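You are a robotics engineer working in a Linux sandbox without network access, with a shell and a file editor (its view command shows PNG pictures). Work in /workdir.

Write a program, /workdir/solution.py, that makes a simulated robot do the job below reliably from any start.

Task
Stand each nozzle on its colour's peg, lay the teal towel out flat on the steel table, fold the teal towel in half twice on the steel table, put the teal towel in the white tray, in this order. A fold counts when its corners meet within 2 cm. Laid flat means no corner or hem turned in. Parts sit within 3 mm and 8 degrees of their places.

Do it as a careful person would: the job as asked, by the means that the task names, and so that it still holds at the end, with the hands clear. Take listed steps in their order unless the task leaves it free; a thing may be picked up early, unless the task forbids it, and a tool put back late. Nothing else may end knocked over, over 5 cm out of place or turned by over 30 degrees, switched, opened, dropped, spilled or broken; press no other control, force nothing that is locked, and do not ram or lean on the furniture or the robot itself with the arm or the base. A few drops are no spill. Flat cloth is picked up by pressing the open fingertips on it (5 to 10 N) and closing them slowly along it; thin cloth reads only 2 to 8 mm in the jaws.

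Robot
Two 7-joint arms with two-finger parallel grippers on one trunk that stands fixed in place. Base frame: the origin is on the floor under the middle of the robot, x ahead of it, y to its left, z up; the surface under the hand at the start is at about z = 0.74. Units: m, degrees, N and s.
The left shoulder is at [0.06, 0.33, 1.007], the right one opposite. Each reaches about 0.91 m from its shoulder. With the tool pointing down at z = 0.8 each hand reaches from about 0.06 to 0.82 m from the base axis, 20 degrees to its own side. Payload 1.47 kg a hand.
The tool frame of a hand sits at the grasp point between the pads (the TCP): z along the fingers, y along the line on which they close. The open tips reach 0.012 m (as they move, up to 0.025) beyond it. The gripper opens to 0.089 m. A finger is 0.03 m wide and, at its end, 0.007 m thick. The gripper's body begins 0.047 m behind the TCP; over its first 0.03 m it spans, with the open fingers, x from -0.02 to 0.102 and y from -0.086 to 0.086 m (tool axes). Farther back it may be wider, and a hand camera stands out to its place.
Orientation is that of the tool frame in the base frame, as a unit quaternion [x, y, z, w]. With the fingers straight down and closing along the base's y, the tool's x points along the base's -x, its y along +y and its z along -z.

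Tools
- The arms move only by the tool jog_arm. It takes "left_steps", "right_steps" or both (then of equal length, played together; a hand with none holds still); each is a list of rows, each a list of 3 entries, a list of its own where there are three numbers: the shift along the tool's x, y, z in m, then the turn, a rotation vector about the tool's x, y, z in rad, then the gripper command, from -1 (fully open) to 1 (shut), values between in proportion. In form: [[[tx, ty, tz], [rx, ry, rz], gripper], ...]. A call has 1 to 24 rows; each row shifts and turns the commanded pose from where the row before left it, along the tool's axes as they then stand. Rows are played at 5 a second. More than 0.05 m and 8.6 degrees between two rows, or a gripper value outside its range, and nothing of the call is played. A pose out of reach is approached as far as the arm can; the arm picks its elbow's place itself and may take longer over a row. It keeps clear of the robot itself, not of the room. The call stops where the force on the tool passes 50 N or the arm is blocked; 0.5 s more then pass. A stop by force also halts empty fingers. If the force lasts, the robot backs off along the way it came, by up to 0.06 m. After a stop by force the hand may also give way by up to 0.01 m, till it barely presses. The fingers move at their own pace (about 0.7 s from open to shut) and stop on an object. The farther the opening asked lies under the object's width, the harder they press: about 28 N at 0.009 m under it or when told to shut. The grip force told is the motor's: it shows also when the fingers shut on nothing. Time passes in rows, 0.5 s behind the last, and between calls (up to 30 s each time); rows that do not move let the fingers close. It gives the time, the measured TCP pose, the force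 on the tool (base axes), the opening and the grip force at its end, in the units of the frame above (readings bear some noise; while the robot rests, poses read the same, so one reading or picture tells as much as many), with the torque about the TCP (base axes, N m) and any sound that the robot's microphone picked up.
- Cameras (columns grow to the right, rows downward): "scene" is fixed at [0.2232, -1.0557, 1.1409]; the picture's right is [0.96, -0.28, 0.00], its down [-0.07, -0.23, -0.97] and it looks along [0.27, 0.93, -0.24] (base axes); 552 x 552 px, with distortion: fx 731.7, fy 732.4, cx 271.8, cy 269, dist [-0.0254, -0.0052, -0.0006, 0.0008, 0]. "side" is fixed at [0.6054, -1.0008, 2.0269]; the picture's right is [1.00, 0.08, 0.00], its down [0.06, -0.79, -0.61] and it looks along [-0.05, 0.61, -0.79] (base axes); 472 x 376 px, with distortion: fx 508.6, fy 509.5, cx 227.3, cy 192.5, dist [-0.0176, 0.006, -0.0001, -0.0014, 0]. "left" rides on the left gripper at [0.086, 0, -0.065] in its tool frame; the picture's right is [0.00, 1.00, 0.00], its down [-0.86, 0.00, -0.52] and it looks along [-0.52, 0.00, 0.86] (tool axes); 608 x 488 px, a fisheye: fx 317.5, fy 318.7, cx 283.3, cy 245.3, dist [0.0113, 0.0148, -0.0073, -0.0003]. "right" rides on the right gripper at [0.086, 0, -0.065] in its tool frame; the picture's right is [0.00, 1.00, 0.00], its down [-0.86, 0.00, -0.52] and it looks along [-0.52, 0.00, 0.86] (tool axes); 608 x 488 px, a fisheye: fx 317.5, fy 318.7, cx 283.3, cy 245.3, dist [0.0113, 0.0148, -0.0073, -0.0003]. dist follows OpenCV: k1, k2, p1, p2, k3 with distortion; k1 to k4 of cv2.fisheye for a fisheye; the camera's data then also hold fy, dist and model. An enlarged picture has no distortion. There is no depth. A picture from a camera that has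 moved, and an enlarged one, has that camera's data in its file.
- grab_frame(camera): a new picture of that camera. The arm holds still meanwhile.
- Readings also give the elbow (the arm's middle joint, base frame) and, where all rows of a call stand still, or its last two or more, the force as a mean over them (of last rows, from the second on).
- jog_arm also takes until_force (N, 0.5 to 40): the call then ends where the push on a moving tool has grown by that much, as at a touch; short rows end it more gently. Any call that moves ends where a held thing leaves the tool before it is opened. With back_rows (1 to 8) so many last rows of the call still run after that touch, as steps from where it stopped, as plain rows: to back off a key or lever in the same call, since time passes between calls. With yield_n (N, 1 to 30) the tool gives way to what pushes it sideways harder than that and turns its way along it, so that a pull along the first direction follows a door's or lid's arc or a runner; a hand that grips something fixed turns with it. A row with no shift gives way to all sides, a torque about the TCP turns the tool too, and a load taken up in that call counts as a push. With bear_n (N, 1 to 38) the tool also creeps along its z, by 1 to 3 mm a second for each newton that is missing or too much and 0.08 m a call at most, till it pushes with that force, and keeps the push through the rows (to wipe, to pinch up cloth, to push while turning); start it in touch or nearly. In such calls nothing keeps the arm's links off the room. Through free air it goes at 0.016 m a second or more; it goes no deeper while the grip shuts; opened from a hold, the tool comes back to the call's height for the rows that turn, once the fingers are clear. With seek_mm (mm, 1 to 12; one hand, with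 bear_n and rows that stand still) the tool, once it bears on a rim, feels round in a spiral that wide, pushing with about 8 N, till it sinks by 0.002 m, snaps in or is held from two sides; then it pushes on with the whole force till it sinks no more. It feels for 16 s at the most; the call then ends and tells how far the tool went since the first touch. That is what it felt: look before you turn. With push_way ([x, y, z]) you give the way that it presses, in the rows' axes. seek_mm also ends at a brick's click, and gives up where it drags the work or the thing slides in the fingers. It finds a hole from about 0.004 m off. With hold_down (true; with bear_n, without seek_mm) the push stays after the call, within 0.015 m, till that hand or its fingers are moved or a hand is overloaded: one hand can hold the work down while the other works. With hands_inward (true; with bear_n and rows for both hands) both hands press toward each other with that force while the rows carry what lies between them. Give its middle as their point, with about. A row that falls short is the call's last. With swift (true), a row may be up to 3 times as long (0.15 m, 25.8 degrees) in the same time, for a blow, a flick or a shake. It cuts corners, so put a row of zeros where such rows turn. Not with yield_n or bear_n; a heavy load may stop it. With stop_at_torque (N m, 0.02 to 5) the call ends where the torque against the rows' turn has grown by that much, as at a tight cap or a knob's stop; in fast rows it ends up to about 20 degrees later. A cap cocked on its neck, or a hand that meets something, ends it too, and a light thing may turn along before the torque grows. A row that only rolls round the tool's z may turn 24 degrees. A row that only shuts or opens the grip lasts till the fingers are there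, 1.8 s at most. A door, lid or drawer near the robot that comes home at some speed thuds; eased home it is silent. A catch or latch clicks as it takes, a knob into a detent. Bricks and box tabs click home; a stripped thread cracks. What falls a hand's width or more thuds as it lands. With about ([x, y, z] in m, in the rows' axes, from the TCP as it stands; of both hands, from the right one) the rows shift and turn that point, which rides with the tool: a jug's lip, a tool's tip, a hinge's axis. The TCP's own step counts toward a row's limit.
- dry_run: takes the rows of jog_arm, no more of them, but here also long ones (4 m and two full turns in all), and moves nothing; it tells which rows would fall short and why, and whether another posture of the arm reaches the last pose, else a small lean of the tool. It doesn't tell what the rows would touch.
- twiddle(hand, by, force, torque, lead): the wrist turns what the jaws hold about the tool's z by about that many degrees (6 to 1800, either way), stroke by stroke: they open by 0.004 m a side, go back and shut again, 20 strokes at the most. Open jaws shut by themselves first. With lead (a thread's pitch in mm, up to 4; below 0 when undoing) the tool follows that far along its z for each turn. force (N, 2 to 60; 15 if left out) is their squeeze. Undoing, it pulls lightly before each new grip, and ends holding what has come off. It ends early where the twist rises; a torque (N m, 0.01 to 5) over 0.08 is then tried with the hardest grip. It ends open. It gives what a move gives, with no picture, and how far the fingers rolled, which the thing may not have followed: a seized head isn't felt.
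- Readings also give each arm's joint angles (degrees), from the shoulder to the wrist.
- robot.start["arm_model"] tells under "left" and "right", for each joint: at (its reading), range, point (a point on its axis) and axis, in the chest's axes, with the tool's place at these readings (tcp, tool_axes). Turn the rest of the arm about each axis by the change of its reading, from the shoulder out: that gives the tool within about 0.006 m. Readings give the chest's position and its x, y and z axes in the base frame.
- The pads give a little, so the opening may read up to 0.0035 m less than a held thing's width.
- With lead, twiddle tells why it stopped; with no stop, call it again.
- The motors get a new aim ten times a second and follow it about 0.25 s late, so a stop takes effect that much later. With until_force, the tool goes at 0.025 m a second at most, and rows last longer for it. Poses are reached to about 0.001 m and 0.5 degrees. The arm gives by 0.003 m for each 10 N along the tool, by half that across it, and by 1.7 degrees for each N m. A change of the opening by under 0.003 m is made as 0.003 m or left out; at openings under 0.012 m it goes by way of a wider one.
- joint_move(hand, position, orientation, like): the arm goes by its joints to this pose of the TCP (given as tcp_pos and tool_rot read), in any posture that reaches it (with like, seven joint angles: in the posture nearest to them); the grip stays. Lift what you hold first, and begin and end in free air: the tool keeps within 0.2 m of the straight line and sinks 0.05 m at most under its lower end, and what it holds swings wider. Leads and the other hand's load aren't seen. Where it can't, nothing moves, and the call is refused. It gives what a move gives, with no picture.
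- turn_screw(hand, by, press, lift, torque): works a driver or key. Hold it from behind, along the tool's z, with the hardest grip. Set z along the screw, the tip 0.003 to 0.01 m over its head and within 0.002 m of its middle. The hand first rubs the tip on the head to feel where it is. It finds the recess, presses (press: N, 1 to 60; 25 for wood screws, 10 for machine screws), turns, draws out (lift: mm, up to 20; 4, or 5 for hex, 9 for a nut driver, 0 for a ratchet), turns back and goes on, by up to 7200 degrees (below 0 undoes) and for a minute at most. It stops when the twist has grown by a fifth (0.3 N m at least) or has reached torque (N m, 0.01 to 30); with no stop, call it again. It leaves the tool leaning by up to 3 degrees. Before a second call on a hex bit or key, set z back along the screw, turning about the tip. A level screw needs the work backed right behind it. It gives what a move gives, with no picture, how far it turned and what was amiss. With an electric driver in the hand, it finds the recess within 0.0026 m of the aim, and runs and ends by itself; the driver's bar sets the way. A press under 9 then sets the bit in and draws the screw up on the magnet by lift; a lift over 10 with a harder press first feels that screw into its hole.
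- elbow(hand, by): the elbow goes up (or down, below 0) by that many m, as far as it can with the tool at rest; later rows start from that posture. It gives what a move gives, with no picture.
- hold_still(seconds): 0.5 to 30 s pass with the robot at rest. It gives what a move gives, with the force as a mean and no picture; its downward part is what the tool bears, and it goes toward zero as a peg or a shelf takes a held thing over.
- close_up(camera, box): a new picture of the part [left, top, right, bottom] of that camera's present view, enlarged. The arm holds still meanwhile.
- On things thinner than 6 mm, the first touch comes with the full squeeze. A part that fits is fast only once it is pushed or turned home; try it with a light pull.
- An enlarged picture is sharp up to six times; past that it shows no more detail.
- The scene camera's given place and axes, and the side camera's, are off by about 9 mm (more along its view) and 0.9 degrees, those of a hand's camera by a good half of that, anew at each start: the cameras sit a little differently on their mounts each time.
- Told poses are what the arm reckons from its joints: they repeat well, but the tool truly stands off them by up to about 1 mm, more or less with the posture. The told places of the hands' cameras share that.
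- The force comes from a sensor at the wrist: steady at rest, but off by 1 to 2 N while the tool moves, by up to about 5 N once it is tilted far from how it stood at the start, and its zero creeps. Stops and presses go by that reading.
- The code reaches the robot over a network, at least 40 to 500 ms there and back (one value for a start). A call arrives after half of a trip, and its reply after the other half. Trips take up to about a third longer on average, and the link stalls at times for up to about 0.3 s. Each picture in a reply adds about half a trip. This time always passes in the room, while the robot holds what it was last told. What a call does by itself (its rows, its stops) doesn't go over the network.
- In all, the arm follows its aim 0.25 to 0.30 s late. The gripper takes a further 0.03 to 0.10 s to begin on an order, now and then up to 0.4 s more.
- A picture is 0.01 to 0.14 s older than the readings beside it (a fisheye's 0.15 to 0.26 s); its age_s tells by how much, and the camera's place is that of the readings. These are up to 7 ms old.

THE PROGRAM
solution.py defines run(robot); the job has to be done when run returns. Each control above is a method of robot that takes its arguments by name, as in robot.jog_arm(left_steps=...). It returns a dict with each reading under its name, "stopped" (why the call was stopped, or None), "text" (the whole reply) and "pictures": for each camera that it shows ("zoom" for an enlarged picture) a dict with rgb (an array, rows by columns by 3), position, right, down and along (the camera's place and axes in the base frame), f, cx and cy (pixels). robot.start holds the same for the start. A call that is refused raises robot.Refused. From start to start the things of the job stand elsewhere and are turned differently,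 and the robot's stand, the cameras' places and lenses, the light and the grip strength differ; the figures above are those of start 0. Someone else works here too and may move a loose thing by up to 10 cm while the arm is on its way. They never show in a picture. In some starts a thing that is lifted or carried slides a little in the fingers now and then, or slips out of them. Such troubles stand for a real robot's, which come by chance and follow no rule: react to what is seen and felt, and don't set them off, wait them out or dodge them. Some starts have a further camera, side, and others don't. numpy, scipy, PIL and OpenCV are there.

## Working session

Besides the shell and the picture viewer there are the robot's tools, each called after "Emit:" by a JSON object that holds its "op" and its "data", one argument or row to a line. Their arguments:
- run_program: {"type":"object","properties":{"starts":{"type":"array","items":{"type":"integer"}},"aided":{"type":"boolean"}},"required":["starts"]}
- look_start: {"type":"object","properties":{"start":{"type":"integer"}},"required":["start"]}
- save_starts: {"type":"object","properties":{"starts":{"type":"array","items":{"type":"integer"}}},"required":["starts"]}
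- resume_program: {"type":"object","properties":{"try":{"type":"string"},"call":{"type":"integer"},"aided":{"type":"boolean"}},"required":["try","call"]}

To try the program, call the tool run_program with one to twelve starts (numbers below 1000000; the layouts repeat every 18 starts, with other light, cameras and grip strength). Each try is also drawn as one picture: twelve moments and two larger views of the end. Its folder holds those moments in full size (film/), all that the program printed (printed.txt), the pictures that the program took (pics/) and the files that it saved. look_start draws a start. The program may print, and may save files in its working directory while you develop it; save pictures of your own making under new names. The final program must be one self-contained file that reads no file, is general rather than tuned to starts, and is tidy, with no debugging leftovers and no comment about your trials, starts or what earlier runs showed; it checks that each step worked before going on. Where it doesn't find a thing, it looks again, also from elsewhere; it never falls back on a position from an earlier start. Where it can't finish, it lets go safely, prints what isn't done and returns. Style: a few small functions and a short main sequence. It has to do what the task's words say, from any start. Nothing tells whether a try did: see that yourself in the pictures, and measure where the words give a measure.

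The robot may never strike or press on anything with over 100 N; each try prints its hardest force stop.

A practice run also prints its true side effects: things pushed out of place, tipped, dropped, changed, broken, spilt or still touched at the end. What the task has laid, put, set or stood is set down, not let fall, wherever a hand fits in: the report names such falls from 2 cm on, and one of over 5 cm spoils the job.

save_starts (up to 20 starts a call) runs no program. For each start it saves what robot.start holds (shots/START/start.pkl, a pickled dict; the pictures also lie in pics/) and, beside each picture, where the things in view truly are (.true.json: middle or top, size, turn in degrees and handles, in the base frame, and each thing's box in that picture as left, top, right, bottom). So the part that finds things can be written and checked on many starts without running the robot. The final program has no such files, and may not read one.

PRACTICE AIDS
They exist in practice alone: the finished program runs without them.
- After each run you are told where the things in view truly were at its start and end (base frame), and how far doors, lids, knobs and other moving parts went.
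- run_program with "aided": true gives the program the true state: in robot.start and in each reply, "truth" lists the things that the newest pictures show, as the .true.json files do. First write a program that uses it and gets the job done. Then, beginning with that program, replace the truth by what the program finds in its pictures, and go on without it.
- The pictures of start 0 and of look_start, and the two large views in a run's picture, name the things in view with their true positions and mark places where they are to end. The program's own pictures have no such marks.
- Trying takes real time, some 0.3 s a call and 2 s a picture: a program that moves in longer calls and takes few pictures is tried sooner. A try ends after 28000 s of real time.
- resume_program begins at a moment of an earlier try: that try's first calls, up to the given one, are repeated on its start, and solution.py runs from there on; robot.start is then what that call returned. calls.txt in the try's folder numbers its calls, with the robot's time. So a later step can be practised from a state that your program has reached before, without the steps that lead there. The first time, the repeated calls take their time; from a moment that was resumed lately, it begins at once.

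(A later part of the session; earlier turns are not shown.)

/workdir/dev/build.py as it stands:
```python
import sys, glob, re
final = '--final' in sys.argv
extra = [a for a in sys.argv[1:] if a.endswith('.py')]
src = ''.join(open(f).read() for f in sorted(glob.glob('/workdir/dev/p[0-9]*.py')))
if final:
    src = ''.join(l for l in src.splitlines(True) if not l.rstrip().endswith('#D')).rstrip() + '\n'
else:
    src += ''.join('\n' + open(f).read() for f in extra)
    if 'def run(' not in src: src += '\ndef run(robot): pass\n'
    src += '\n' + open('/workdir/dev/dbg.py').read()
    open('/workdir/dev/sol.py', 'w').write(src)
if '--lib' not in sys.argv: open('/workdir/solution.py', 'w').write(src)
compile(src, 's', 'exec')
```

```bash
cd /workdir/dev && ls -la && cat fake.py && wc -l /workdir/solution.py
```

```text
total 376868
drwxr-xr-x 6 agent agent      4096 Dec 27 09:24 .
drwxr-xr-x 7 agent agent      4096 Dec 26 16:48 ..
-rw-r--r-- 1 agent agent      3552 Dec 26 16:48 base0.py
-rw-r--r-- 1 agent agent      4051 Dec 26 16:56 base1.py
-rw-r--r-- 1 agent agent       627 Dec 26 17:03 build.py
-rw-r--r-- 1 agent agent       699 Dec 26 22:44 cache.py
-rw-r--r-- 1 agent agent      2073 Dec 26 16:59 cam0.py
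-rw-r--r-- 1 agent agent       458 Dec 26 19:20 crop.py
-rw-r--r-- 1 agent agent      5692 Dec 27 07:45 dbg.py
-rw-r--r-- 1 agent agent       864 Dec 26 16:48 e1.py
-rw-r--r-- 1 agent agent      2704 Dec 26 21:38 e10.py
-rw-r--r-- 1 agent agent      4983 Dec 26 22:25 e11.py
-rw-r--r-- 1 agent agent       510 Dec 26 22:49 e12.py
-rw-r--r-- 1 agent agent      1711 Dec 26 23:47 e13.py
-rw-r--r-- 1 agent agent       289 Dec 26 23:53 e14.py
-rw-r--r-- 1 agent agent       354 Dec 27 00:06 e15.py
-rw-r--r-- 1 agent agent       412 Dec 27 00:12 e16.py
-rw-r--r-- 1 agent agent      1131 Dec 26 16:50 e2.py
-rw-r--r-- 1 agent agent       796 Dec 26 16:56 e3.py
-rw-r--r-- 1 agent agent       454 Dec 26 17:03 e4.py
-rw-r--r-- 1 agent agent      1053 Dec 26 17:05 e5.py
-rw-r--r-- 1 agent agent       206 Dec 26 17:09 e6.py
-rw-r--r-- 1 agent agent      1326 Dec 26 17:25 e7.py
-rw-r--r-- 1 agent agent      4111 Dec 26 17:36 e8.py
-rw-r--r-- 1 agent agent      1126 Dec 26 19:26 e9.py
-rw-r--r-- 1 agent agent      1151 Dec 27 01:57 f2.py
-rw-r--r-- 1 agent agent      1260 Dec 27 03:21 f3.py
-rw-r--r-- 1 agent agent       941 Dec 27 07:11 f4.py
-rw-r--r-- 1 agent agent      4677 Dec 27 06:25 fake.py
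-rw-r--r-- 1 agent agent       865 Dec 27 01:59 jobs.py
-rw-r--r-- 1 agent agent       842 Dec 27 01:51 off.py
drwxr-xr-x 2 agent agent      4096 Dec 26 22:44 old
drwxr-xr-x 2 agent agent      4096 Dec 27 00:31 old2
drwxr-xr-x 2 agent agent      4096 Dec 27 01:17 old3
drwxr-xr-x 2 agent agent      4096 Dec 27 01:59 old4
-rw-r--r-- 1 agent agent      9118 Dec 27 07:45 old_p5.txt
-rw-r--r-- 1 agent agent      9605 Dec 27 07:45 old_p6.txt
-rw-r--r-- 1 agent agent     11783 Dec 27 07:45 old_p7.txt
-rw-r--r-- 1 agent agent      5380 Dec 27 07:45 old_p8.txt
-rw-r--r-- 1 agent agent      1423 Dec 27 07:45 old_p9.txt
-rw-r--r-- 1 agent agent      1948 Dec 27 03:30 p0_head.py
-rw-r--r-- 1 agent agent      3767 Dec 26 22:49 p1_view.py
-rw-r--r-- 1 agent agent     11274 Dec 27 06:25 p2_rig.py
-rw-r--r-- 1 agent agent      5523 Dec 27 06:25 p3_survey.py
-rw-r--r-- 1 agent agent     12362 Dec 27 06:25 p4_nozzles.py
-rw-r--r-- 1 agent agent      9571 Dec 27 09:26 p5_see.py
-rw-r--r-- 1 agent agent      9708 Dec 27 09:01 p6_cloth.py
-rw-r--r-- 1 agent agent     12074 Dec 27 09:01 p7_spread.py
-rw-r--r-- 1 agent agent      6668 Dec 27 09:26 p8_fold.py
-rw-r--r-- 1 agent agent      2032 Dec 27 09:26 p9_main.py
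-rw-r--r-- 1 agent agent 162993255 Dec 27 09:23 packets.pkl
-rw-r--r-- 1 agent agent      2355 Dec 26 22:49 r0.py
-rw-r--r-- 1 agent agent      1254 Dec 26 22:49 rs.py
-rw-r--r-- 1 agent agent       779 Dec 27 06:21 sc.py
-rw-r--r-- 1 agent agent       316 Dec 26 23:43 sh2.py
-rw-r--r-- 1 agent agent       532 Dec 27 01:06 sh3.py
-rw-r--r-- 1 agent agent       556 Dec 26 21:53 show.py
-rw-r--r-- 1 agent agent      1535 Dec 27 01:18 sm.py
-rw-r--r-- 1 agent agent     80620 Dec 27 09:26 sol.py
-rw-r--r-- 1 agent agent 100360080 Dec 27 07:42 sp.pkl
-rw-r--r-- 1 agent agent 121897949 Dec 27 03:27 states.pkl
-rw-r--r-- 1 agent agent       776 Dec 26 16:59 t1.py
-rw-r--r-- 1 agent agent      1363 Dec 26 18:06 t10.py
-rw-r--r-- 1 agent agent       717 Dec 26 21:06 t11.py
-rw-r--r-- 1 agent agent      1642 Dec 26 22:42 t12.py
-rw-r--r-- 1 agent agent      1681 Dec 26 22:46 t13.py
-rw-r--r-- 1 agent agent      1156 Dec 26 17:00 t2.py
-rw-r--r-- 1 agent agent       668 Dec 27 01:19 t20.py
-rw-r--r-- 1 agent agent      1724 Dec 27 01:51 t21.py
-rw-r--r-- 1 agent agent      1264 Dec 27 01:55 t22.py
-rw-r--r-- 1 agent agent       771 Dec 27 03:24 t23.py
-rw-r--r-- 1 agent agent      1535 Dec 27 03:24 t24.py
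-rw-r--r-- 1 agent agent      2462 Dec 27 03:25 t25.py
-rw-r--r-- 1 agent agent      1114 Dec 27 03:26 t26.py
-rw-r--r-- 1 agent agent      1099 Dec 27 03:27 t27.py
-rw-r--r-- 1 agent agent      1172 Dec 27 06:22 t28.py
-rw-r--r-- 1 agent agent      1955 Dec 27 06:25 t29.py
-rw-r--r-- 1 agent agent      1903 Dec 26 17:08 t3.py
-rw-r--r-- 1 agent agent       623 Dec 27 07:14 t30.py
-rw-r--r-- 1 agent agent      1321 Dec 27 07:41 t31.py
-rw-r--r-- 1 agent agent      1365 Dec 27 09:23 t32.py
-rw-r--r-- 1 agent agent       841 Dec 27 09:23 t33.py
-rw-r--r-- 1 agent agent      1350 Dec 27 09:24 t34.py
-rw-r--r-- 1 agent agent      1631 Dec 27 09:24 t35.py
-rw-r--r-- 1 agent agent       843 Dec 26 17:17 t4.py
-rw-r--r-- 1 agent agent      1053 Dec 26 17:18 t5.py
-rw-r--r-- 1 agent agent       583 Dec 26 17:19 t6.py
-rw-r--r-- 1 agent agent      1197 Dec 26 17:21 t7.py
-rw-r--r-- 1 agent agent      1050 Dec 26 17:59 t8.py
-rw-r--r-- 1 agent agent       831 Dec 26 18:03 t9.py
-rw-r--r-- 1 agent agent       259 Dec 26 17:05 tr.py
-rw-r--r-- 1 agent agent     50455 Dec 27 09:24 tri.pkl
-rw-r--r-- 1 agent agent       746 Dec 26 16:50 view.py
-rw-r--r-- 1 agent agent      5381 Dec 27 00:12 x0.py
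-rw-r--r-- 1 agent agent      4565 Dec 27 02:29 x1.py
-rw-r--r-- 1 agent agent       629 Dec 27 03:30 x2.py
-rw-r--r-- 1 agent agent      2050 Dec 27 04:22 x3.py
-rw-r--r-- 1 agent agent       393 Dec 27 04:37 x4.py
-rw-r--r-- 1 agent agent      2898 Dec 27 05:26 x5.py
-rw-r--r-- 1 agent agent      2231 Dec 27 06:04 x6.py
-rw-r--r-- 1 agent agent       878 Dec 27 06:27 x7.py
-rw-r--r-- 1 agent agent      2664 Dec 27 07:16 x8.py
-rw-r--r-- 1 agent agent      1931 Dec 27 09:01 x9.py
-rw-r--r-- 1 agent agent      1077 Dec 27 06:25 xr.py
-rw-r--r-- 1 agent agent       552 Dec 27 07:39 zs.py
"""A kinematic stand-in for the robot, to catch coding errors before a slow run."""
import pickle,sys,os,numpy as np,cv2
from scipy.spatial.transform import Rotation as R
import sol
from sol import *
import time; time.sleep=lambda s:None
class Fake:
    class Refused(Exception): pass
    def __init__(s,shapes):
        s.start=pickle.load(open('/workdir/shots/0/start.pkl','rb')); s.r={k:v for k,v in s.start.items() if k not in('pictures','truth')}
        s.arms={h:Arm(s.start['arm_model'][h],s.start['chest position'],SIDE[h]) for h in HANDS}; s.stat={h:[] for h in HANDS}; s.dev=[]
        s.shapes=shapes; s.k=0; s.n=0; s.was=False; s.tray=np.array([0.615,-0.405])
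    def reply(s,**k):
        s.n+=1
        if s.n>3000: raise SystemExit('too many calls')
        return dict(s.r,**dict(dict(stopped=None,text='',pictures={}),**k))
    def jog_arm(s,**k):
        stopped=None
        for h in HANDS:
            rows=k.get(h+'_steps',[]); assert len(rows)<=24
            p=np.array(s.r[h+'_tcp_pos']); q=R.from_quat(s.r[h+'_tool_rot'])
            for t,w,g in rows:
                m=3 if k.get('swift') else 1
                assert np.linalg.norm(t)<=0.05*m and np.degrees(np.linalg.norm(w))<=8.6*m,(t,w)
                p=p+q.apply(t); q=q*R.from_rotvec(w); old=s.r[h+'_grip_width']; s.r[h+'_grip_width']=max((1-g)/2*OPEN,0.0035)
                s.ik(h,p,q)
                if old<0.004 and s.r[h+'_grip_width']>0.004: s.was=True
                if k.get('until_force')==2.5 and abs(p[1]+0.06)>s.span/2: stopped='force'; break
            if rows and p[2]<TOUCH_Z and 'until_force' in k: p[2]=TOUCH_Z+0.002; stopped='force'
            s.r[h+'_tcp_pos']=p.tolist(); s.r[h+'_tool_rot']=q.as_quat().tolist()
        return s.reply(stopped=stopped)
    span=0.43
    def ik(s,h,p,q):
        a=s.arms[h]; j=np.array(s.r[h+'_joint angles'])
        for _ in range(4):
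            points,axes,tcp,tool=a.chain(j); J=np.c_[np.cross(axes,tcp-points),axes].T
            j=j+np.degrees(np.linalg.lstsq(J,np.r_[p-tcp,R.from_matrix(q.as_matrix()@tool.T).as_rotvec()],rcond=1e-2)[0])
        s.r[h+'_joint angles']=j.tolist(); s.stat[h].append((SIDE[h]*points[3,1]+0.13*max(SIDE[h]*axes[3,1],.45),abs(j[2]),abs(j[0]),abs(j[6])))
    def joint_move(s,hand,position,orientation,like):
        mid=(np.array(like)+s.r[hand+'_joint angles'])/2; s.dev.append(round(1000*np.linalg.norm(s.arms[hand].chain(mid)[2]-position)))
        s.r[hand+'_joint angles']=like; s.r[hand+'_tcp_pos']=position; s.r[hand+'_tool_rot']=orientation; s.ik(hand,np.array(position),R.from_quat(orientation)); return s.reply()
    def __getattr__(s,name): return lambda **k:s.reply()
    def grab_frame(s,camera):
        if camera=='scene': return s.reply()
        if s.was: s.k=min(s.k+1,len(s.shapes)-1); s.was=False
        p=dict(s.start['pictures'][camera]); q=R.from_quat(s.r[camera+'_tool_rot'])
        p.update(position=np.array(s.r[camera+'_tcp_pos'])+q.apply([0.086,0,-0.065]),right=q.apply([0,1,0]),down=q.apply([-0.857,0,-0.515]),along=q.apply([-0.515,0,0.857]))
        v=View(p,np.zeros(6)); h,w=p['rgb'].shape[:2]; px=np.stack(np.meshgrid(np.arange(w),np.arange(h)),-1)
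        g=v.on_plane(px,TABLE+0.002); im=np.full((h,w,3),170,np.uint8)
        top=np.zeros((1200,1600),np.uint8); cv2.fillPoly(top,[((np.array(s.shapes[s.k])+[0,0.8])*1000)[:,::-1].astype(np.int32)],1)
        g2=v.on_plane(px,RIM_Z); im[abs((abs(g2-s.tray)-TRAY/2).max(-1))<0.002]=230
        im[cv2.remap(top,((g[...,1]+0.8)*1000).astype(np.float32),(g[...,0]*1000).astype(np.float32),cv2.INTER_NEAREST)>0]=(20,110,108)
        p['rgb']=im
        return s.reply(pictures={camera:p})
class B: pass
def bench():
    b=Bench.__new__(Bench); b.pegs=dict(zip(COLOURS,np.array([[0.59,0.336-0.054*i] for i in range(4)]))); b.rack=np.array([0.59,0.255]); b.front=0.448; b.wall=0.5; b.middle=-0.0785; b.tray_moved=np.zeros(2); return b
def rect(x0,x1,y0,y1): return [(x0,y0),(x1,y0),(x1,y1),(x0,y1)]
heap=[(0.55,-0.1),(0.62,-0.16),(0.7,-0.1),(0.7,0.02),(0.6,0.05)]
tri=[(0.72,0.16),(0.72,-0.28),(0.51,-0.14)]
flat=rect(0.48,0.752,-0.256,0.134); strip=rect(0.48,0.618,-0.258,0.136); packet=rect(0.47,0.671,-0.24,-0.10); intray=rect(0.515,0.72,-0.477,-0.333)
if __name__=='__main__':
    os.makedirs('/tmp/f',exist_ok=True); os.chdir('/tmp/f'); open('log.txt','w')
    sol.survey=lambda rig:(turn_cameras_outward(rig),bench())[1]; sol.place_nozzles=lambda *a:[]
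    F=Fake(eval(sys.argv[1])); sol.run(F); print({h:np.max(v,0).round(3) for h,v in F.stat.items()},'reposes',F.dev,'calls',F.n)
    os.system("grep -v -e changed -e press -e lifted log.txt | cut -c1-130 | tail -%s"%(sys.argv[2] if len(sys.argv)>2 else 30))
1388 /workdir/solution.py
```

```bash
cd /workdir/dev && sed -i 's#max((1-g)/2\*OPEN,0.0035)#max((1-g)/2*OPEN,0.0037)#' fake.py && python build.py --lib && timeout 550 python fake.py "[heap,heap,tri,tri,flat,strip,packet,packet,intray]" 12
```

```text
[89 0s]   closed [[0.0037,[0.0,0.0,0.0]]]
[94 0s]   drawn [0.0037]
[98 0s] tray 0.0697 [0.614,-0.404] 0. None
[101 0s] FOLD2   | size [0.202,0.14] fill 1.004 blunt  flaws [7,6,8,9]
[101 0s] scoop 0.02 0.03
[107 0s]   closed [[0.0037,[0.0,0.0,0.0]]]
[110 0s]   ease right [37.0,-5.0,-45.0,117.0,-4.0,67.0,-96.0] [16.0,-4.0,-24.0,117.0,-2.0,66.0,-98.0] [-1.1029,-0.9551] 9 9
[113 0s]   drawn [0.0037]
[117 0s] tray 0.0697 [0.614,-0.404] 0. None
[117 0s] END   | size [0.204,0.144] fill 1.01 blunt  flaws [6,6,6,6]
[119 0s] tray 0.0697 [0.614,-0.404] 0. None
[124 0s]   rim 0.0037 [0.0,0.0,0.0] [-0.0,0.0]
    0 s: nozzles on their pegs
    0 s: the towel lies flat
    0 s: the towel is folded twice
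    0 s: the towel lies square in the tray
{'left': array([  0.473,  38.039,  21.219, 140.708]), 'right': array([  0.471,  50.772,  62.468, 129.291])} reposes [3, 1] calls 129
```

```bash
cd /workdir && sed -n 1,480p solution.py
```

```text
"""Nozzles onto their pegs, then the towel: spread, folded twice and put in the tray.

Lengths are in m and angles in degrees, in the robot's base frame.
"""
import itertools
import time
from collections import namedtuple

import cv2
import numpy as np
from scipy import ndimage
from scipy.optimize import least_squares
from scipy.spatial.transform import Rotation

HANDS = ("left", "right")
SIDE = {"left": 1, "right": -1}
SHOULDER = {hand: np.array([0.06, 0.33 * SIDE[hand], 1.007]) for hand in HANDS}
TABLE = 0.74                    # height of the table top
OPEN = 0.089                    # widest opening of a gripper
TIPS = 0.025                    # nearly shut fingertips reach this far beyond the TCP
WALL_GAP = 0.015                # at least this much lies between the table's left edge and the wall
OTHER = {"left": "right", "right": "left"}
HOME = {hand: np.array([0.46, 0.26 * SIDE[hand], 1.02, 180 * SIDE[hand], 0, 0, OPEN]) for hand in HANDS}

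HUES = {"red": (2, 14), "yellow": (42, 12), "green": (127, 25), "blue": (225, 18), "teal": (179, 24)}
COLOURS = ("red", "yellow", "green", "blue")
DISC_Z, DISC_RADIUS, PEG_HEIGHT = TABLE + 0.010, 0.017, 0.030
BODY_RADIUS, BODY_LENGTH, BODY_MIDDLE = 0.011, 0.025, 0.0215    # a nozzle's coloured part
LENGTH, WIDTH = 0.39, 0.272     # the towel
TRAY = np.array([0.266, 0.236])  # the middle line of the tray's rim
RIM_Z = TABLE + 0.024


class Unfinished(Exception):
    """A step cannot be completed."""


def unit(vector):
    return np.asarray(vector, float) / (np.linalg.norm(vector, axis=-1, keepdims=True) + 1e-12)


def heading(degrees):
    return np.stack([np.cos(np.radians(degrees)), np.sin(np.radians(degrees))], -1)


def bearing(vector):
    return np.degrees(np.arctan2(vector[..., 1], vector[..., 0]))


def wrapped(degrees, period=360):
    return (degrees + period / 2) % period - period / 2


def distance(a, b):
    return np.linalg.norm(np.asarray(a) - b, axis=-1)


# ---------------------------------------------------------------- pictures

class View:
    """A hand camera's picture; `fix` (shift, turn, in the camera's axes) corrects its told pose."""

    def __init__(self, picture, fix):
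        self.picture = picture
        told = np.array([picture["right"], picture["down"], picture["along"]])
        self.axes = Rotation.from_rotvec(fix[3:]).as_matrix() @ told
        self.origin = picture["position"] + fix[:3] @ told
        self.focal = np.array([picture["f"], picture.get("fy", picture["f"])])
        self.centre = np.array([picture["cx"], picture["cy"]])
        self.fisheye = picture["dist"] if picture.get("model") == "fisheye" else None
        self._balanced = None

    def bend(self, angle):
        if self.fisheye is None:
            return np.tan(angle)
        return angle * np.polyval([*self.fisheye[::-1], 1], angle ** 2)

    def project(self, points):
        local = (np.asarray(points) - self.origin) @ self.axes.T
        angle = np.arctan2(np.linalg.norm(local[..., :2], axis=-1, keepdims=True), local[..., 2:])
        return unit(local[..., :2]) * self.bend(np.minimum(angle, 1.45)) * self.focal + self.centre

    def rays(self, pixels):
        flat = (np.asarray(pixels, float) - self.centre) / self.focal
        angles = np.linspace(0, 1.45, 1500)
        angle = np.interp(np.linalg.norm(flat, axis=-1, keepdims=True), self.bend(angles), angles)
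        return np.concatenate([unit(flat) * np.sin(angle), np.cos(angle)], -1) @ self.axes

    def on_plane(self, pixels, z):
        rays = self.rays(pixels)
        return (self.origin + rays * (z - self.origin[2]) / np.minimum(rays[..., 2:], -0.01))[..., :2]

    def sample(self, image, points, z):
        """What `image` shows at these (x, y) places on the level z."""
        pixels = self.project(np.concatenate([points, np.full_like(points[..., :1], z)], -1)).astype(np.float32)
        return cv2.remap(image, pixels[..., 0], pixels[..., 1], cv2.INTER_LINEAR)

    @property
    def balanced(self):
        """The picture with the grey of the room scaled to (1, 1, 1)."""
        if self._balanced is None:
            image = cv2.GaussianBlur(self.picture["rgb"].astype(np.float32), (0, 0), 0.7)
            pixels = image.reshape(-1, 3)[::7]
            value = pixels.max(1)
            grey = (value > np.percentile(value, 60)) & (pixels.min(1) > 0.7 * value)
            self._balanced = image / (np.median(pixels[grey], 0) if grey.any() else value.mean()).astype(np.float32)
        return self._balanced

    def mask(self, colour):
        hue, saturation, value = cv2.split(cv2.cvtColor(self.balanced, cv2.COLOR_RGB2HSV))
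        middle, spread = HUES[colour]
        near = np.abs((hue - middle + 180) % 360 - 180) < spread
        vivid = saturation > (0.42 if colour in ("red", "yellow") else 0.28)
        return (near & vivid & (saturation * value > 0.07)).astype(np.uint8)

    def blobs(self, colour, z, least, without=()):
        """Patches of a colour as (place on the level z, outline in pixels), leaving out some convex solids."""
        found, mask = [], self.mask(colour)
        for solid in without:
            cv2.fillConvexPoly(mask, cv2.convexHull(self.project(solid).round().astype(np.int32)), 0)
        for outline in cv2.findContours(mask, cv2.RETR_EXTERNAL, cv2.CHAIN_APPROX_NONE)[0]:
            if cv2.contourArea(outline) < 12:
                continue
            pixels = outline[:, 0].astype(float)
            moments = cv2.moments(cv2.convexHull((self.on_plane(pixels, z) * 1000).astype(np.float32)))
            if least < moments["m00"] * 1e-6 < 3e-3:
                found.append((np.array([moments["m10"], moments["m01"]]) / moments["m00"] / 1000, pixels))
        return found


# ---------------------------------------------------------------- arms

# Points on a hand's outline, in its tool frame: fingertips, knuckles, camera, the box opposite it, wrist.
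HAND_OUTLINE = np.array([[x, y, z] for x, half, z in (
    (-0.015, 0.035, TIPS), (0.015, 0.035, TIPS), (-0.02, 0.07, -0.047), (0.02, 0.07, -0.047), (0.117, 0.02, -0.06),
    (-0.062, 0.03, -0.085), (-0.05, 0.05, -0.17), (0.05, 0.05, -0.17), (-0.08, 0.08, -0.25), (0.08, 0.08, -0.25))
    for y in (-half, half)])


def attitude(yaw, lean):
    """Fingers down, turned by `yaw` (0: camera toward the robot), the tips swung by `lean` (x, y)."""
    return (Rotation.from_rotvec([lean[1], -lean[0], 0], degrees=True)
            * Rotation.from_euler("z", yaw, degrees=True) * Rotation.from_quat([0, 1, 0, 0]))


def reaches(hand, point, lean):
    """Whether the arm reaches a point, with its fingers leaning so, and has some bend to spare."""
    cos, sin = heading(np.hypot(*lean))
    along, offset = np.r_[sin * unit(lean), -cos], point - SHOULDER[hand]
    return np.hypot(offset @ along - 0.25, np.linalg.norm(np.cross(offset, along)) - 0.076) < 0.625


def reaching_lean(hand, point):
    """The least outward lean of the fingers with which the arm reaches a point."""
    leans = np.arange(46)[:, None] * unit(point[:2] - SHOULDER[hand][:2])
    return next((lean for lean in leans if reaches(hand, point, lean)), leans[-1])


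class Arm:
    """An arm's kinematics, to foresee what it reaches and where its elbow goes."""

    def __init__(self, model, chest, side):
        self.side = side
        self.room = 0.49 if side > 0 else 0.53      # out to its side; the wall on the left is seen later
        self.at, self.range = np.array(model["at"]), np.array(model["range"])
        self.axes, self.points = np.array(model["axis"]), np.array(model["point"]) + chest
        self.tcp, self.tool = np.array(model["tcp"]) + chest, np.array(model["tool_axes"]).T

    def chain(self, joints):
        """The joints' points and axes, the TCP and the tool's axes at these joint angles."""
        turns = Rotation.from_rotvec(self.axes * (joints - self.at)[:, None], degrees=True).as_matrix()
        turn, shift, points, axes = np.eye(3), np.zeros(3), [], []
        for point, axis, own in zip(self.points, self.axes, turns):
            points.append(turn @ point + shift)
            axes.append(turn @ axis)
            shift, turn = shift + turn @ (point - own @ point), turn @ own
        return np.array(points), np.array(axes), turn @ self.tcp + shift, turn @ self.tool

    def settle(self, joints, pose, swivel=0.0):
        """The least change of the joints that reaches a pose, after `swivel` degrees of self-motion."""
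        goal = attitude(pose[3], pose[4:6]).as_matrix()
        for step in range(3):
            points, axes, tcp, tool = self.chain(joints)
            jacobian = np.c_[np.cross(axes, tcp - points), axes].T
            error = np.r_[pose[:3] - tcp, Rotation.from_matrix(goal @ tool.T).as_rotvec()]
            joints = joints + np.degrees(np.linalg.lstsq(jacobian, error, rcond=1e-3)[0])
            if swivel and not step:
                free = np.linalg.svd(jacobian)[2][-1]
                joints = joints + swivel * free * np.sign(free[0] - free[2])
        return joints

    def strains(self, joints, track):
        """How near the arm has come to trouble at each pose of a track; above 0 is too near.

        Trouble is no room for the elbow, a joint at its limit, or an upper arm twisted so far that the shoulder spins round.
        """
        strains = []
        for pose in track:
            joints = self.settle(joints, pose)
            points, axes = self.chain(joints)[:2]
            housing = self.side * points[3, 1] + 0.13 * max(self.side * axes[3, 1], 0.45)
            beyond = np.abs(joints - self.range.mean(1)) - np.ptp(self.range, axis=1) / 2
            strains.append(max((housing + 0.014 - self.room) / 0.04, (abs(joints[2]) - 52) / 25, (beyond.max() + 2) / 2))
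        return np.minimum(np.maximum.accumulate(strains), 3)

    def best_swivel(self, joints, here, track):
        """The postures through which to swivel the elbow before a track, and the strains on it after that."""
        options = [([joints], self.strains(joints, track))]
        for swivel in (-10, 10) if options[0][1][-1] > 0 else ():
            postures, strains = options[0]
            while len(postures) < 9 and strains[-1] > -0.7:
                postures = [*postures, self.settle(postures[-1], here, swivel)]
                strains = self.strains(postures[-1], [here, *track])[1:]
                options.append((postures, strains))
        return min(options, key=lambda option: max(option[1][-1], -0.7) + 3 * np.mean(option[1] > 0) + 0.04 * len(option[0]))


class Rig:
    """Both arms, driven by absolute poses [x, y, z, yaw, lean x, lean y, opening]."""

    def __init__(self, robot):
        self.robot = robot
        self.reading = dict(robot.start)
        self.fix = {hand: np.zeros(6) for hand in HANDS}
        self.arms = {hand: Arm(robot.start["arm_model"][hand], robot.start["chest position"], SIDE[hand]) for hand in HANDS}
        self.aim = {}
        for hand in HANDS:
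            yaw = SIDE[hand] * (self.reading[hand + "_joint angles"][6] + 170)
            gap = 0 if self.reading[hand + "_grasp_force"] > 5 else self.width(hand)
            self.aim[hand] = np.array([0, 0, 0, yaw, 0, 0, gap])
            self.sync(hand)

    def call(self, control, **arguments):
        reply = getattr(self.robot, control)(**arguments)
        self.reading.update(reply)
        return reply

    def place(self, hand):
        return np.array(self.reading[hand + "_tcp_pos"])

    def force(self, hand):
        return np.array(self.reading[hand + "_wrist_force"])

    def width(self, hand):
        return self.reading[hand + "_grip_width"]

    def look(self, hand):
        time.sleep(0.35)                    # a picture is older than its readings: let the arm come to rest
        return View(self.call("grab_frame", camera=hand)["pictures"][hand], self.fix[hand])

    def sync(self, hand):
        """Take the measured pose as the commanded one."""
        measured = Rotation.from_quat(self.reading[hand + "_tool_rot"])
        along = measured.apply([0, 0, 1])
        lean = unit(along[:2]) * np.degrees(np.arctan2(np.hypot(*along[:2]), -along[2]))
        last = self.aim[hand][3]
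        yaw = last - (attitude(last, lean).inv() * measured).as_rotvec(degrees=True)[2]
        self.aim[hand] = np.r_[self.place(hand), yaw, lean, self.aim[hand][6]]

    def pose(self, hand, at=(), z=None, yaw=None, lean=None, gap=None):
        """The present pose with the given parts changed."""
        pose = self.aim[hand].copy()
        pose[:len(at)] = at
        for part, value in ((2, z), (3, yaw), (slice(4, 6), lean), (6, gap)):
            if value is not None:
                pose[part] = value
        return pose

    def reaching(self, hand, point, yaw=None, gap=None):
        return self.pose(hand, point, yaw=yaw, lean=reaching_lean(hand, point), gap=gap)

    def rows(self, hand, track):
        rows = []
        for a, b in zip([self.aim[hand], *track], track):
            back = attitude(a[3], a[4:6]).inv()
            rows.append([back.apply(b[:3] - a[:3]).round(6).tolist(),
                         (back * attitude(b[3], b[4:6])).as_rotvec().round(6).tolist(),
                         float(np.clip(1 - 2 * b[6] / OPEN, -1, 1))])
        return rows

    def repose(self, hand, pose, joints):
        """Go to a pose in the posture nearest to these joint angles, if the arm can."""
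        try:
            self.call("joint_move", hand=hand, position=pose[:3].tolist(), like=list(map(float, joints)),
                      orientation=attitude(pose[3], pose[4:6]).as_quat().tolist())
        except self.robot.Refused:
            return
        self.sync(hand)

    def ease(self, hand, track):
        """Swivel the elbow if a track would strain the arm; gives how many of its poses to play before doing so again."""
        here = self.aim[hand]
        if distance(here[:3], np.array(track)[:, :3]).max() < 0.025 and abs(track[-1][3] - here[3]) < 30:
            return len(track)
        postures, strains = self.arms[hand].best_swivel(np.array(self.reading[hand + "_joint angles"]), here, track)
        for joints in postures[:0:-3][::-1]:
            self.repose(hand, here, joints)
        easy = np.sum(strains <= 0)
        return easy - 1 if 3 < easy < len(track) else len(track)

    def off_wall(self, pose):
        """The left hand's pose, shifted as far as it takes to keep the hand off the wall."""
        excess = pose[1] + attitude(pose[3], pose[4:6]).apply(HAND_OUTLINE)[:, 1].max() - (self.arms["left"].room - 0.002)
        return np.r_[pose[0], pose[1] - max(excess, 0), pose[2:]]

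    def play(self, tracks, **options):
        """Play one pose a row; tells whether the hands went all the way."""
        tracks = {hand: [self.off_wall(pose) if hand == "left" else pose for pose in track] for hand, track in tracks.items()}
        arrived = True
        while all(tracks.values()):
            count = min([self.ease(hand, track[:24]) for hand, track in tracks.items()])
            part = {hand: track[:count] for hand, track in tracks.items()}
            tracks = {hand: track[count:] for hand, track in tracks.items()}
            reply = self.call("jog_arm", **{hand + "_steps": self.rows(hand, part[hand]) for hand in part}, **options)
            for hand in part:
                self.aim[hand] = part[hand][-1].copy()
                astray = distance(self.aim[hand][:3], self.place(hand)) > (0.003 if "out of reach" in reply["text"] else 0.015)
                if reply["stopped"] or "bear_n" in options or astray:
                    self.sync(hand)
                    arrived = False
            if reply["stopped"]:
                break
        return arrived

    def move(self, ways, step=0.045, **options):
        """Go straight from pose to pose; `ways` holds equally many poses for each hand that moves."""
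        turn = 22 if options.get("swift") else 8
        tracks = {hand: [self.aim[hand]] for hand in ways}
        for poses in zip(*ways.values()):
            changes = [pose - tracks[hand][-1] for hand, pose in zip(ways, poses)]
            count = max(max(np.linalg.norm(c[:3]) / step, (abs(c[3]) + np.hypot(*c[4:6])) / turn) for c in changes)
            count = max(1, int(np.ceil(count - 1e-6)))
            for hand, pose in zip(ways, poses):
                tracks[hand] += list(np.linspace(tracks[hand][-1], pose, count + 1)[1:])
        return self.play({hand: track[1:] for hand, track in tracks.items()}, **options)

    def go(self, hand, at=(), z=None, yaw=None, lean=None, gap=None, **options):
        return self.move({hand: [self.pose(hand, at, z, yaw, lean, gap)]}, **options)


# ---------------------------------------------------------------- survey

def disc_centre(view, outline):
    points = view.on_plane(outline, DISC_Z)
    fit = least_squares(lambda p: distance(points, p[:2]) - p[2], [*points.mean(0), DISC_RADIUS],
                        loss="cauchy", f_scale=0.0004, x_scale=0.001)
    on_circle = np.mean(np.abs(fit.fun) < 0.0012)
    return fit.x[:2] if on_circle > 0.6 and abs(fit.x[2] - DISC_RADIUS) < 0.002 else None


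def find_pegs(view):
    """The four discs, one of each colour, in an evenly spaced row; None if they are not all seen."""
    discs = [[centre for _, outline in view.blobs(colour, DISC_Z, 5e-4)
              if (centre := disc_centre(view, outline)) is not None] for colour in COLOURS]
    for row in itertools.product(*discs):
        row = np.array(row)
        steps = np.diff(row[np.argsort(row[:, np.ptp(row, axis=0).argmax()])], axis=0)
        if distance(steps, steps.mean(0)).max() < 0.005 and 0.04 < np.linalg.norm(steps.mean(0)) < 0.08:
            return row
    return None


def calibrate(rig, shots, pegs):
    """Fit the hand cameras' mounting errors and the pegs' places to the discs seen in (hand, view) shots."""
    sightings = []
    for hand, view in shots:
        for index, colour in enumerate(COLOURS):
            for place, outline in view.blobs(colour, DISC_Z, 5e-4):
                if distance(place, pegs[index]) < 0.03 and (centre := disc_centre(view, outline)) is not None:
                    sightings.append((HANDS.index(hand), view.picture, index, view.project([*centre, DISC_Z])))

    def misfit(p):
        fixes, places = p[:12].reshape(2, 6), p[12:].reshape(4, 2)
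        errors = [View(picture, fixes[hand]).on_plane(pixel, DISC_Z) - places[index]
                  for hand, picture, index, pixel in sightings]
        return np.r_[np.ravel(errors) / 0.0004, (fixes / np.repeat([0.004, 0.008], 3)).ravel(),
                     (places - pegs).ravel() / 0.03]

    fit = least_squares(misfit, np.r_[np.zeros(12), pegs.ravel()], loss="soft_l1", f_scale=2, x_scale=0.001)
    rig.fix = dict(zip(HANDS, fit.x[:12].reshape(2, 6)))
    return fit.x[12:].reshape(4, 2)


def table_edge(view, start, outward):
    """How far from `start` the table ends in the direction `outward`: the sharpest long step into the dark."""
    reach = np.arange(0.06, 0.3, 0.002)
    along = np.linspace(-0.08, 0.08, 41)[:, None, None] * np.array([outward[1], -outward[0]])
    band = view.sample(view.balanced, start + reach[:, None] * outward + along, TABLE)
    level = np.log(band + 0.05)
    drop = np.median((level[:, :-4] - level[:, 4:]).max(-1) * (band[:, 4:].sum(-1) > 0), 0)
    first = np.argmax(drop > min(0.18, 0.7 * drop.max()))
    return reach[2:-2][first + drop[first:first + 5].argmax()]


class Bench:
    """The fixed things: the pegs, the table's front edge and the wall along its left edge."""

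    def __init__(self, pegs, view):
        self.pegs = dict(zip(COLOURS, pegs))
        self.rack = pegs.mean(0)
        self.front = self.rack[0] - table_edge(view, self.rack, np.array([-1, 0]))
        self.wall = self.rack[1] + table_edge(view, self.rack + [0, 0.06], np.array([0, 1])) + 0.06 + WALL_GAP
        self.middle = pegs[:, 1].min() - 0.058 - LENGTH / 2     # of the place where the towel is to be spread
        self.tray_moved = np.zeros(2)                           # by the robot: along y, and its turn


def turn_cameras_outward(rig):
    """The wrists start near a joint limit, where the elbows would swing wide: turn them before going anywhere."""
    ways = {}
    for hand in HANDS:
        yaw, goal = rig.aim[hand][3], 180 * SIDE[hand]
        ways[hand] = [rig.pose(hand, yaw=yaw + 0.22 * (goal - yaw)),
                      rig.pose(hand, HOME[hand][:3], yaw=yaw + 0.5 * (goal - yaw)), HOME[hand]]
    rig.move({hand: way[:1] for hand, way in ways.items()}, swift=True)
    rig.move({hand: way[1:] for hand, way in ways.items()}, swift=True)


def survey(rig):
    """Find the pegs, and calibrate both hand cameras on them from several sides."""
    shots = [(hand, View(rig.robot.start["pictures"][hand], rig.fix[hand])) for hand in HANDS]
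    turn_cameras_outward(rig)
    pegs = find_pegs(shots[0][1])
    for place in ((0.42, 0.26, 1.0), (0.55, 0.28, 0.98), (0.45, 0.12, 1.0), (0.34, 0.28, 0.98)):
        if pegs is None:
            rig.go("left", place, lean=(20, 0))
            pegs = find_pegs(rig.look("left"))
    if pegs is None:
        raise Unfinished("the pegs were not found")
    x, y = pegs.mean(0)
    for hand, at, yaw, lean in (("left", (x, y - 0.06, 0.96), 90, (0, 0)),
                                ("left", (x + 0.01, y, 0.86), 180, (5, 0)),
                                ("left", (x - 0.06, y, 0.98), 180, (12, 0))):
        rig.go(hand, at, yaw=yaw, lean=lean, swift=True)
        shots.append((hand, rig.look(hand)))
    overview = shots[-1][1].picture
    for at, yaw, lean in (((x - 0.06, y - 0.30, 0.98), -180, (20, 20)), ((x - 0.03, y - 0.26, 0.90), -260, (5, 15))):
        rig.go("right", at, yaw=yaw, lean=lean, swift=True)
        shots.append(("right", rig.look("right")))
    rig.move({"right": [HOME["right"]]}, swift=True)
    pegs = calibrate(rig, shots, pegs)
    bench = Bench(pegs, View(overview, rig.fix["left"]))
    rig.arms["left"].room = bench.wall
    return bench


# ---------------------------------------------------------------- nozzles

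UP = np.array([0.0, 0.0, 1.0])
GRIP_Z = TABLE + 0.042          # TCP height at which the fingertips hold a standing nozzle's body
LYING_Z = TABLE + TIPS + 0.003  # and that for one that has fallen over
NOZZLE_GAP = 0.046
ELBOW_IN = (15, 12, -12, 130, 5, 40, 5)     # joint angles of the left arm, well away from the wall
Sighting = namedtuple("Sighting", "place misfit outline")       # the misfit is that of a standing nozzle


def body_misfit(view, outline, middle, axis):
    """How far (pixels) a patch's hull lies from that of a nozzle's body, leaving out the end behind its neck."""
    across = unit(np.cross(axis, [0.3, 0.8, 0.1]))
    ring = BODY_RADIUS * heading(np.arange(0, 360, 10)) @ [across, np.cross(axis, across)]
    ends = middle + np.outer([-0.5, 0.5], axis) * BODY_LENGTH
    rims = view.project(np.vstack([ends[0] + ring, ends[1] + ring]))
    foot, neck = view.project(ends)
    ways = heading(bearing(neck - foot) + np.linspace(70, 290, 23)).T
    return (outline @ ways).max(0) + 0.3 - (rims @ ways).max(0)


def fit_standing(view, outline, base=TABLE):
    z = base + BODY_MIDDLE
    fit = least_squares(lambda p: body_misfit(view, outline, np.r_[p, z], UP), view.on_plane(outline.mean(0), z),
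                        loss="soft_l1", f_scale=0.7, diff_step=1e-4)
    scale = distance(view.origin, np.r_[fit.x, z]) / view.focal[0]
    return fit.x, np.sqrt(np.mean(fit.fun ** 2)) * scale


def rod(place, radius, low, high):
    return [(*(place + radius * way), z) for way in heading(np.arange(0, 360, 15)) for z in (low, high)]


def find_nozzle(view, bench, colour):
    """The nozzle of this colour where it is loose on the table; None if it is not seen there."""
```

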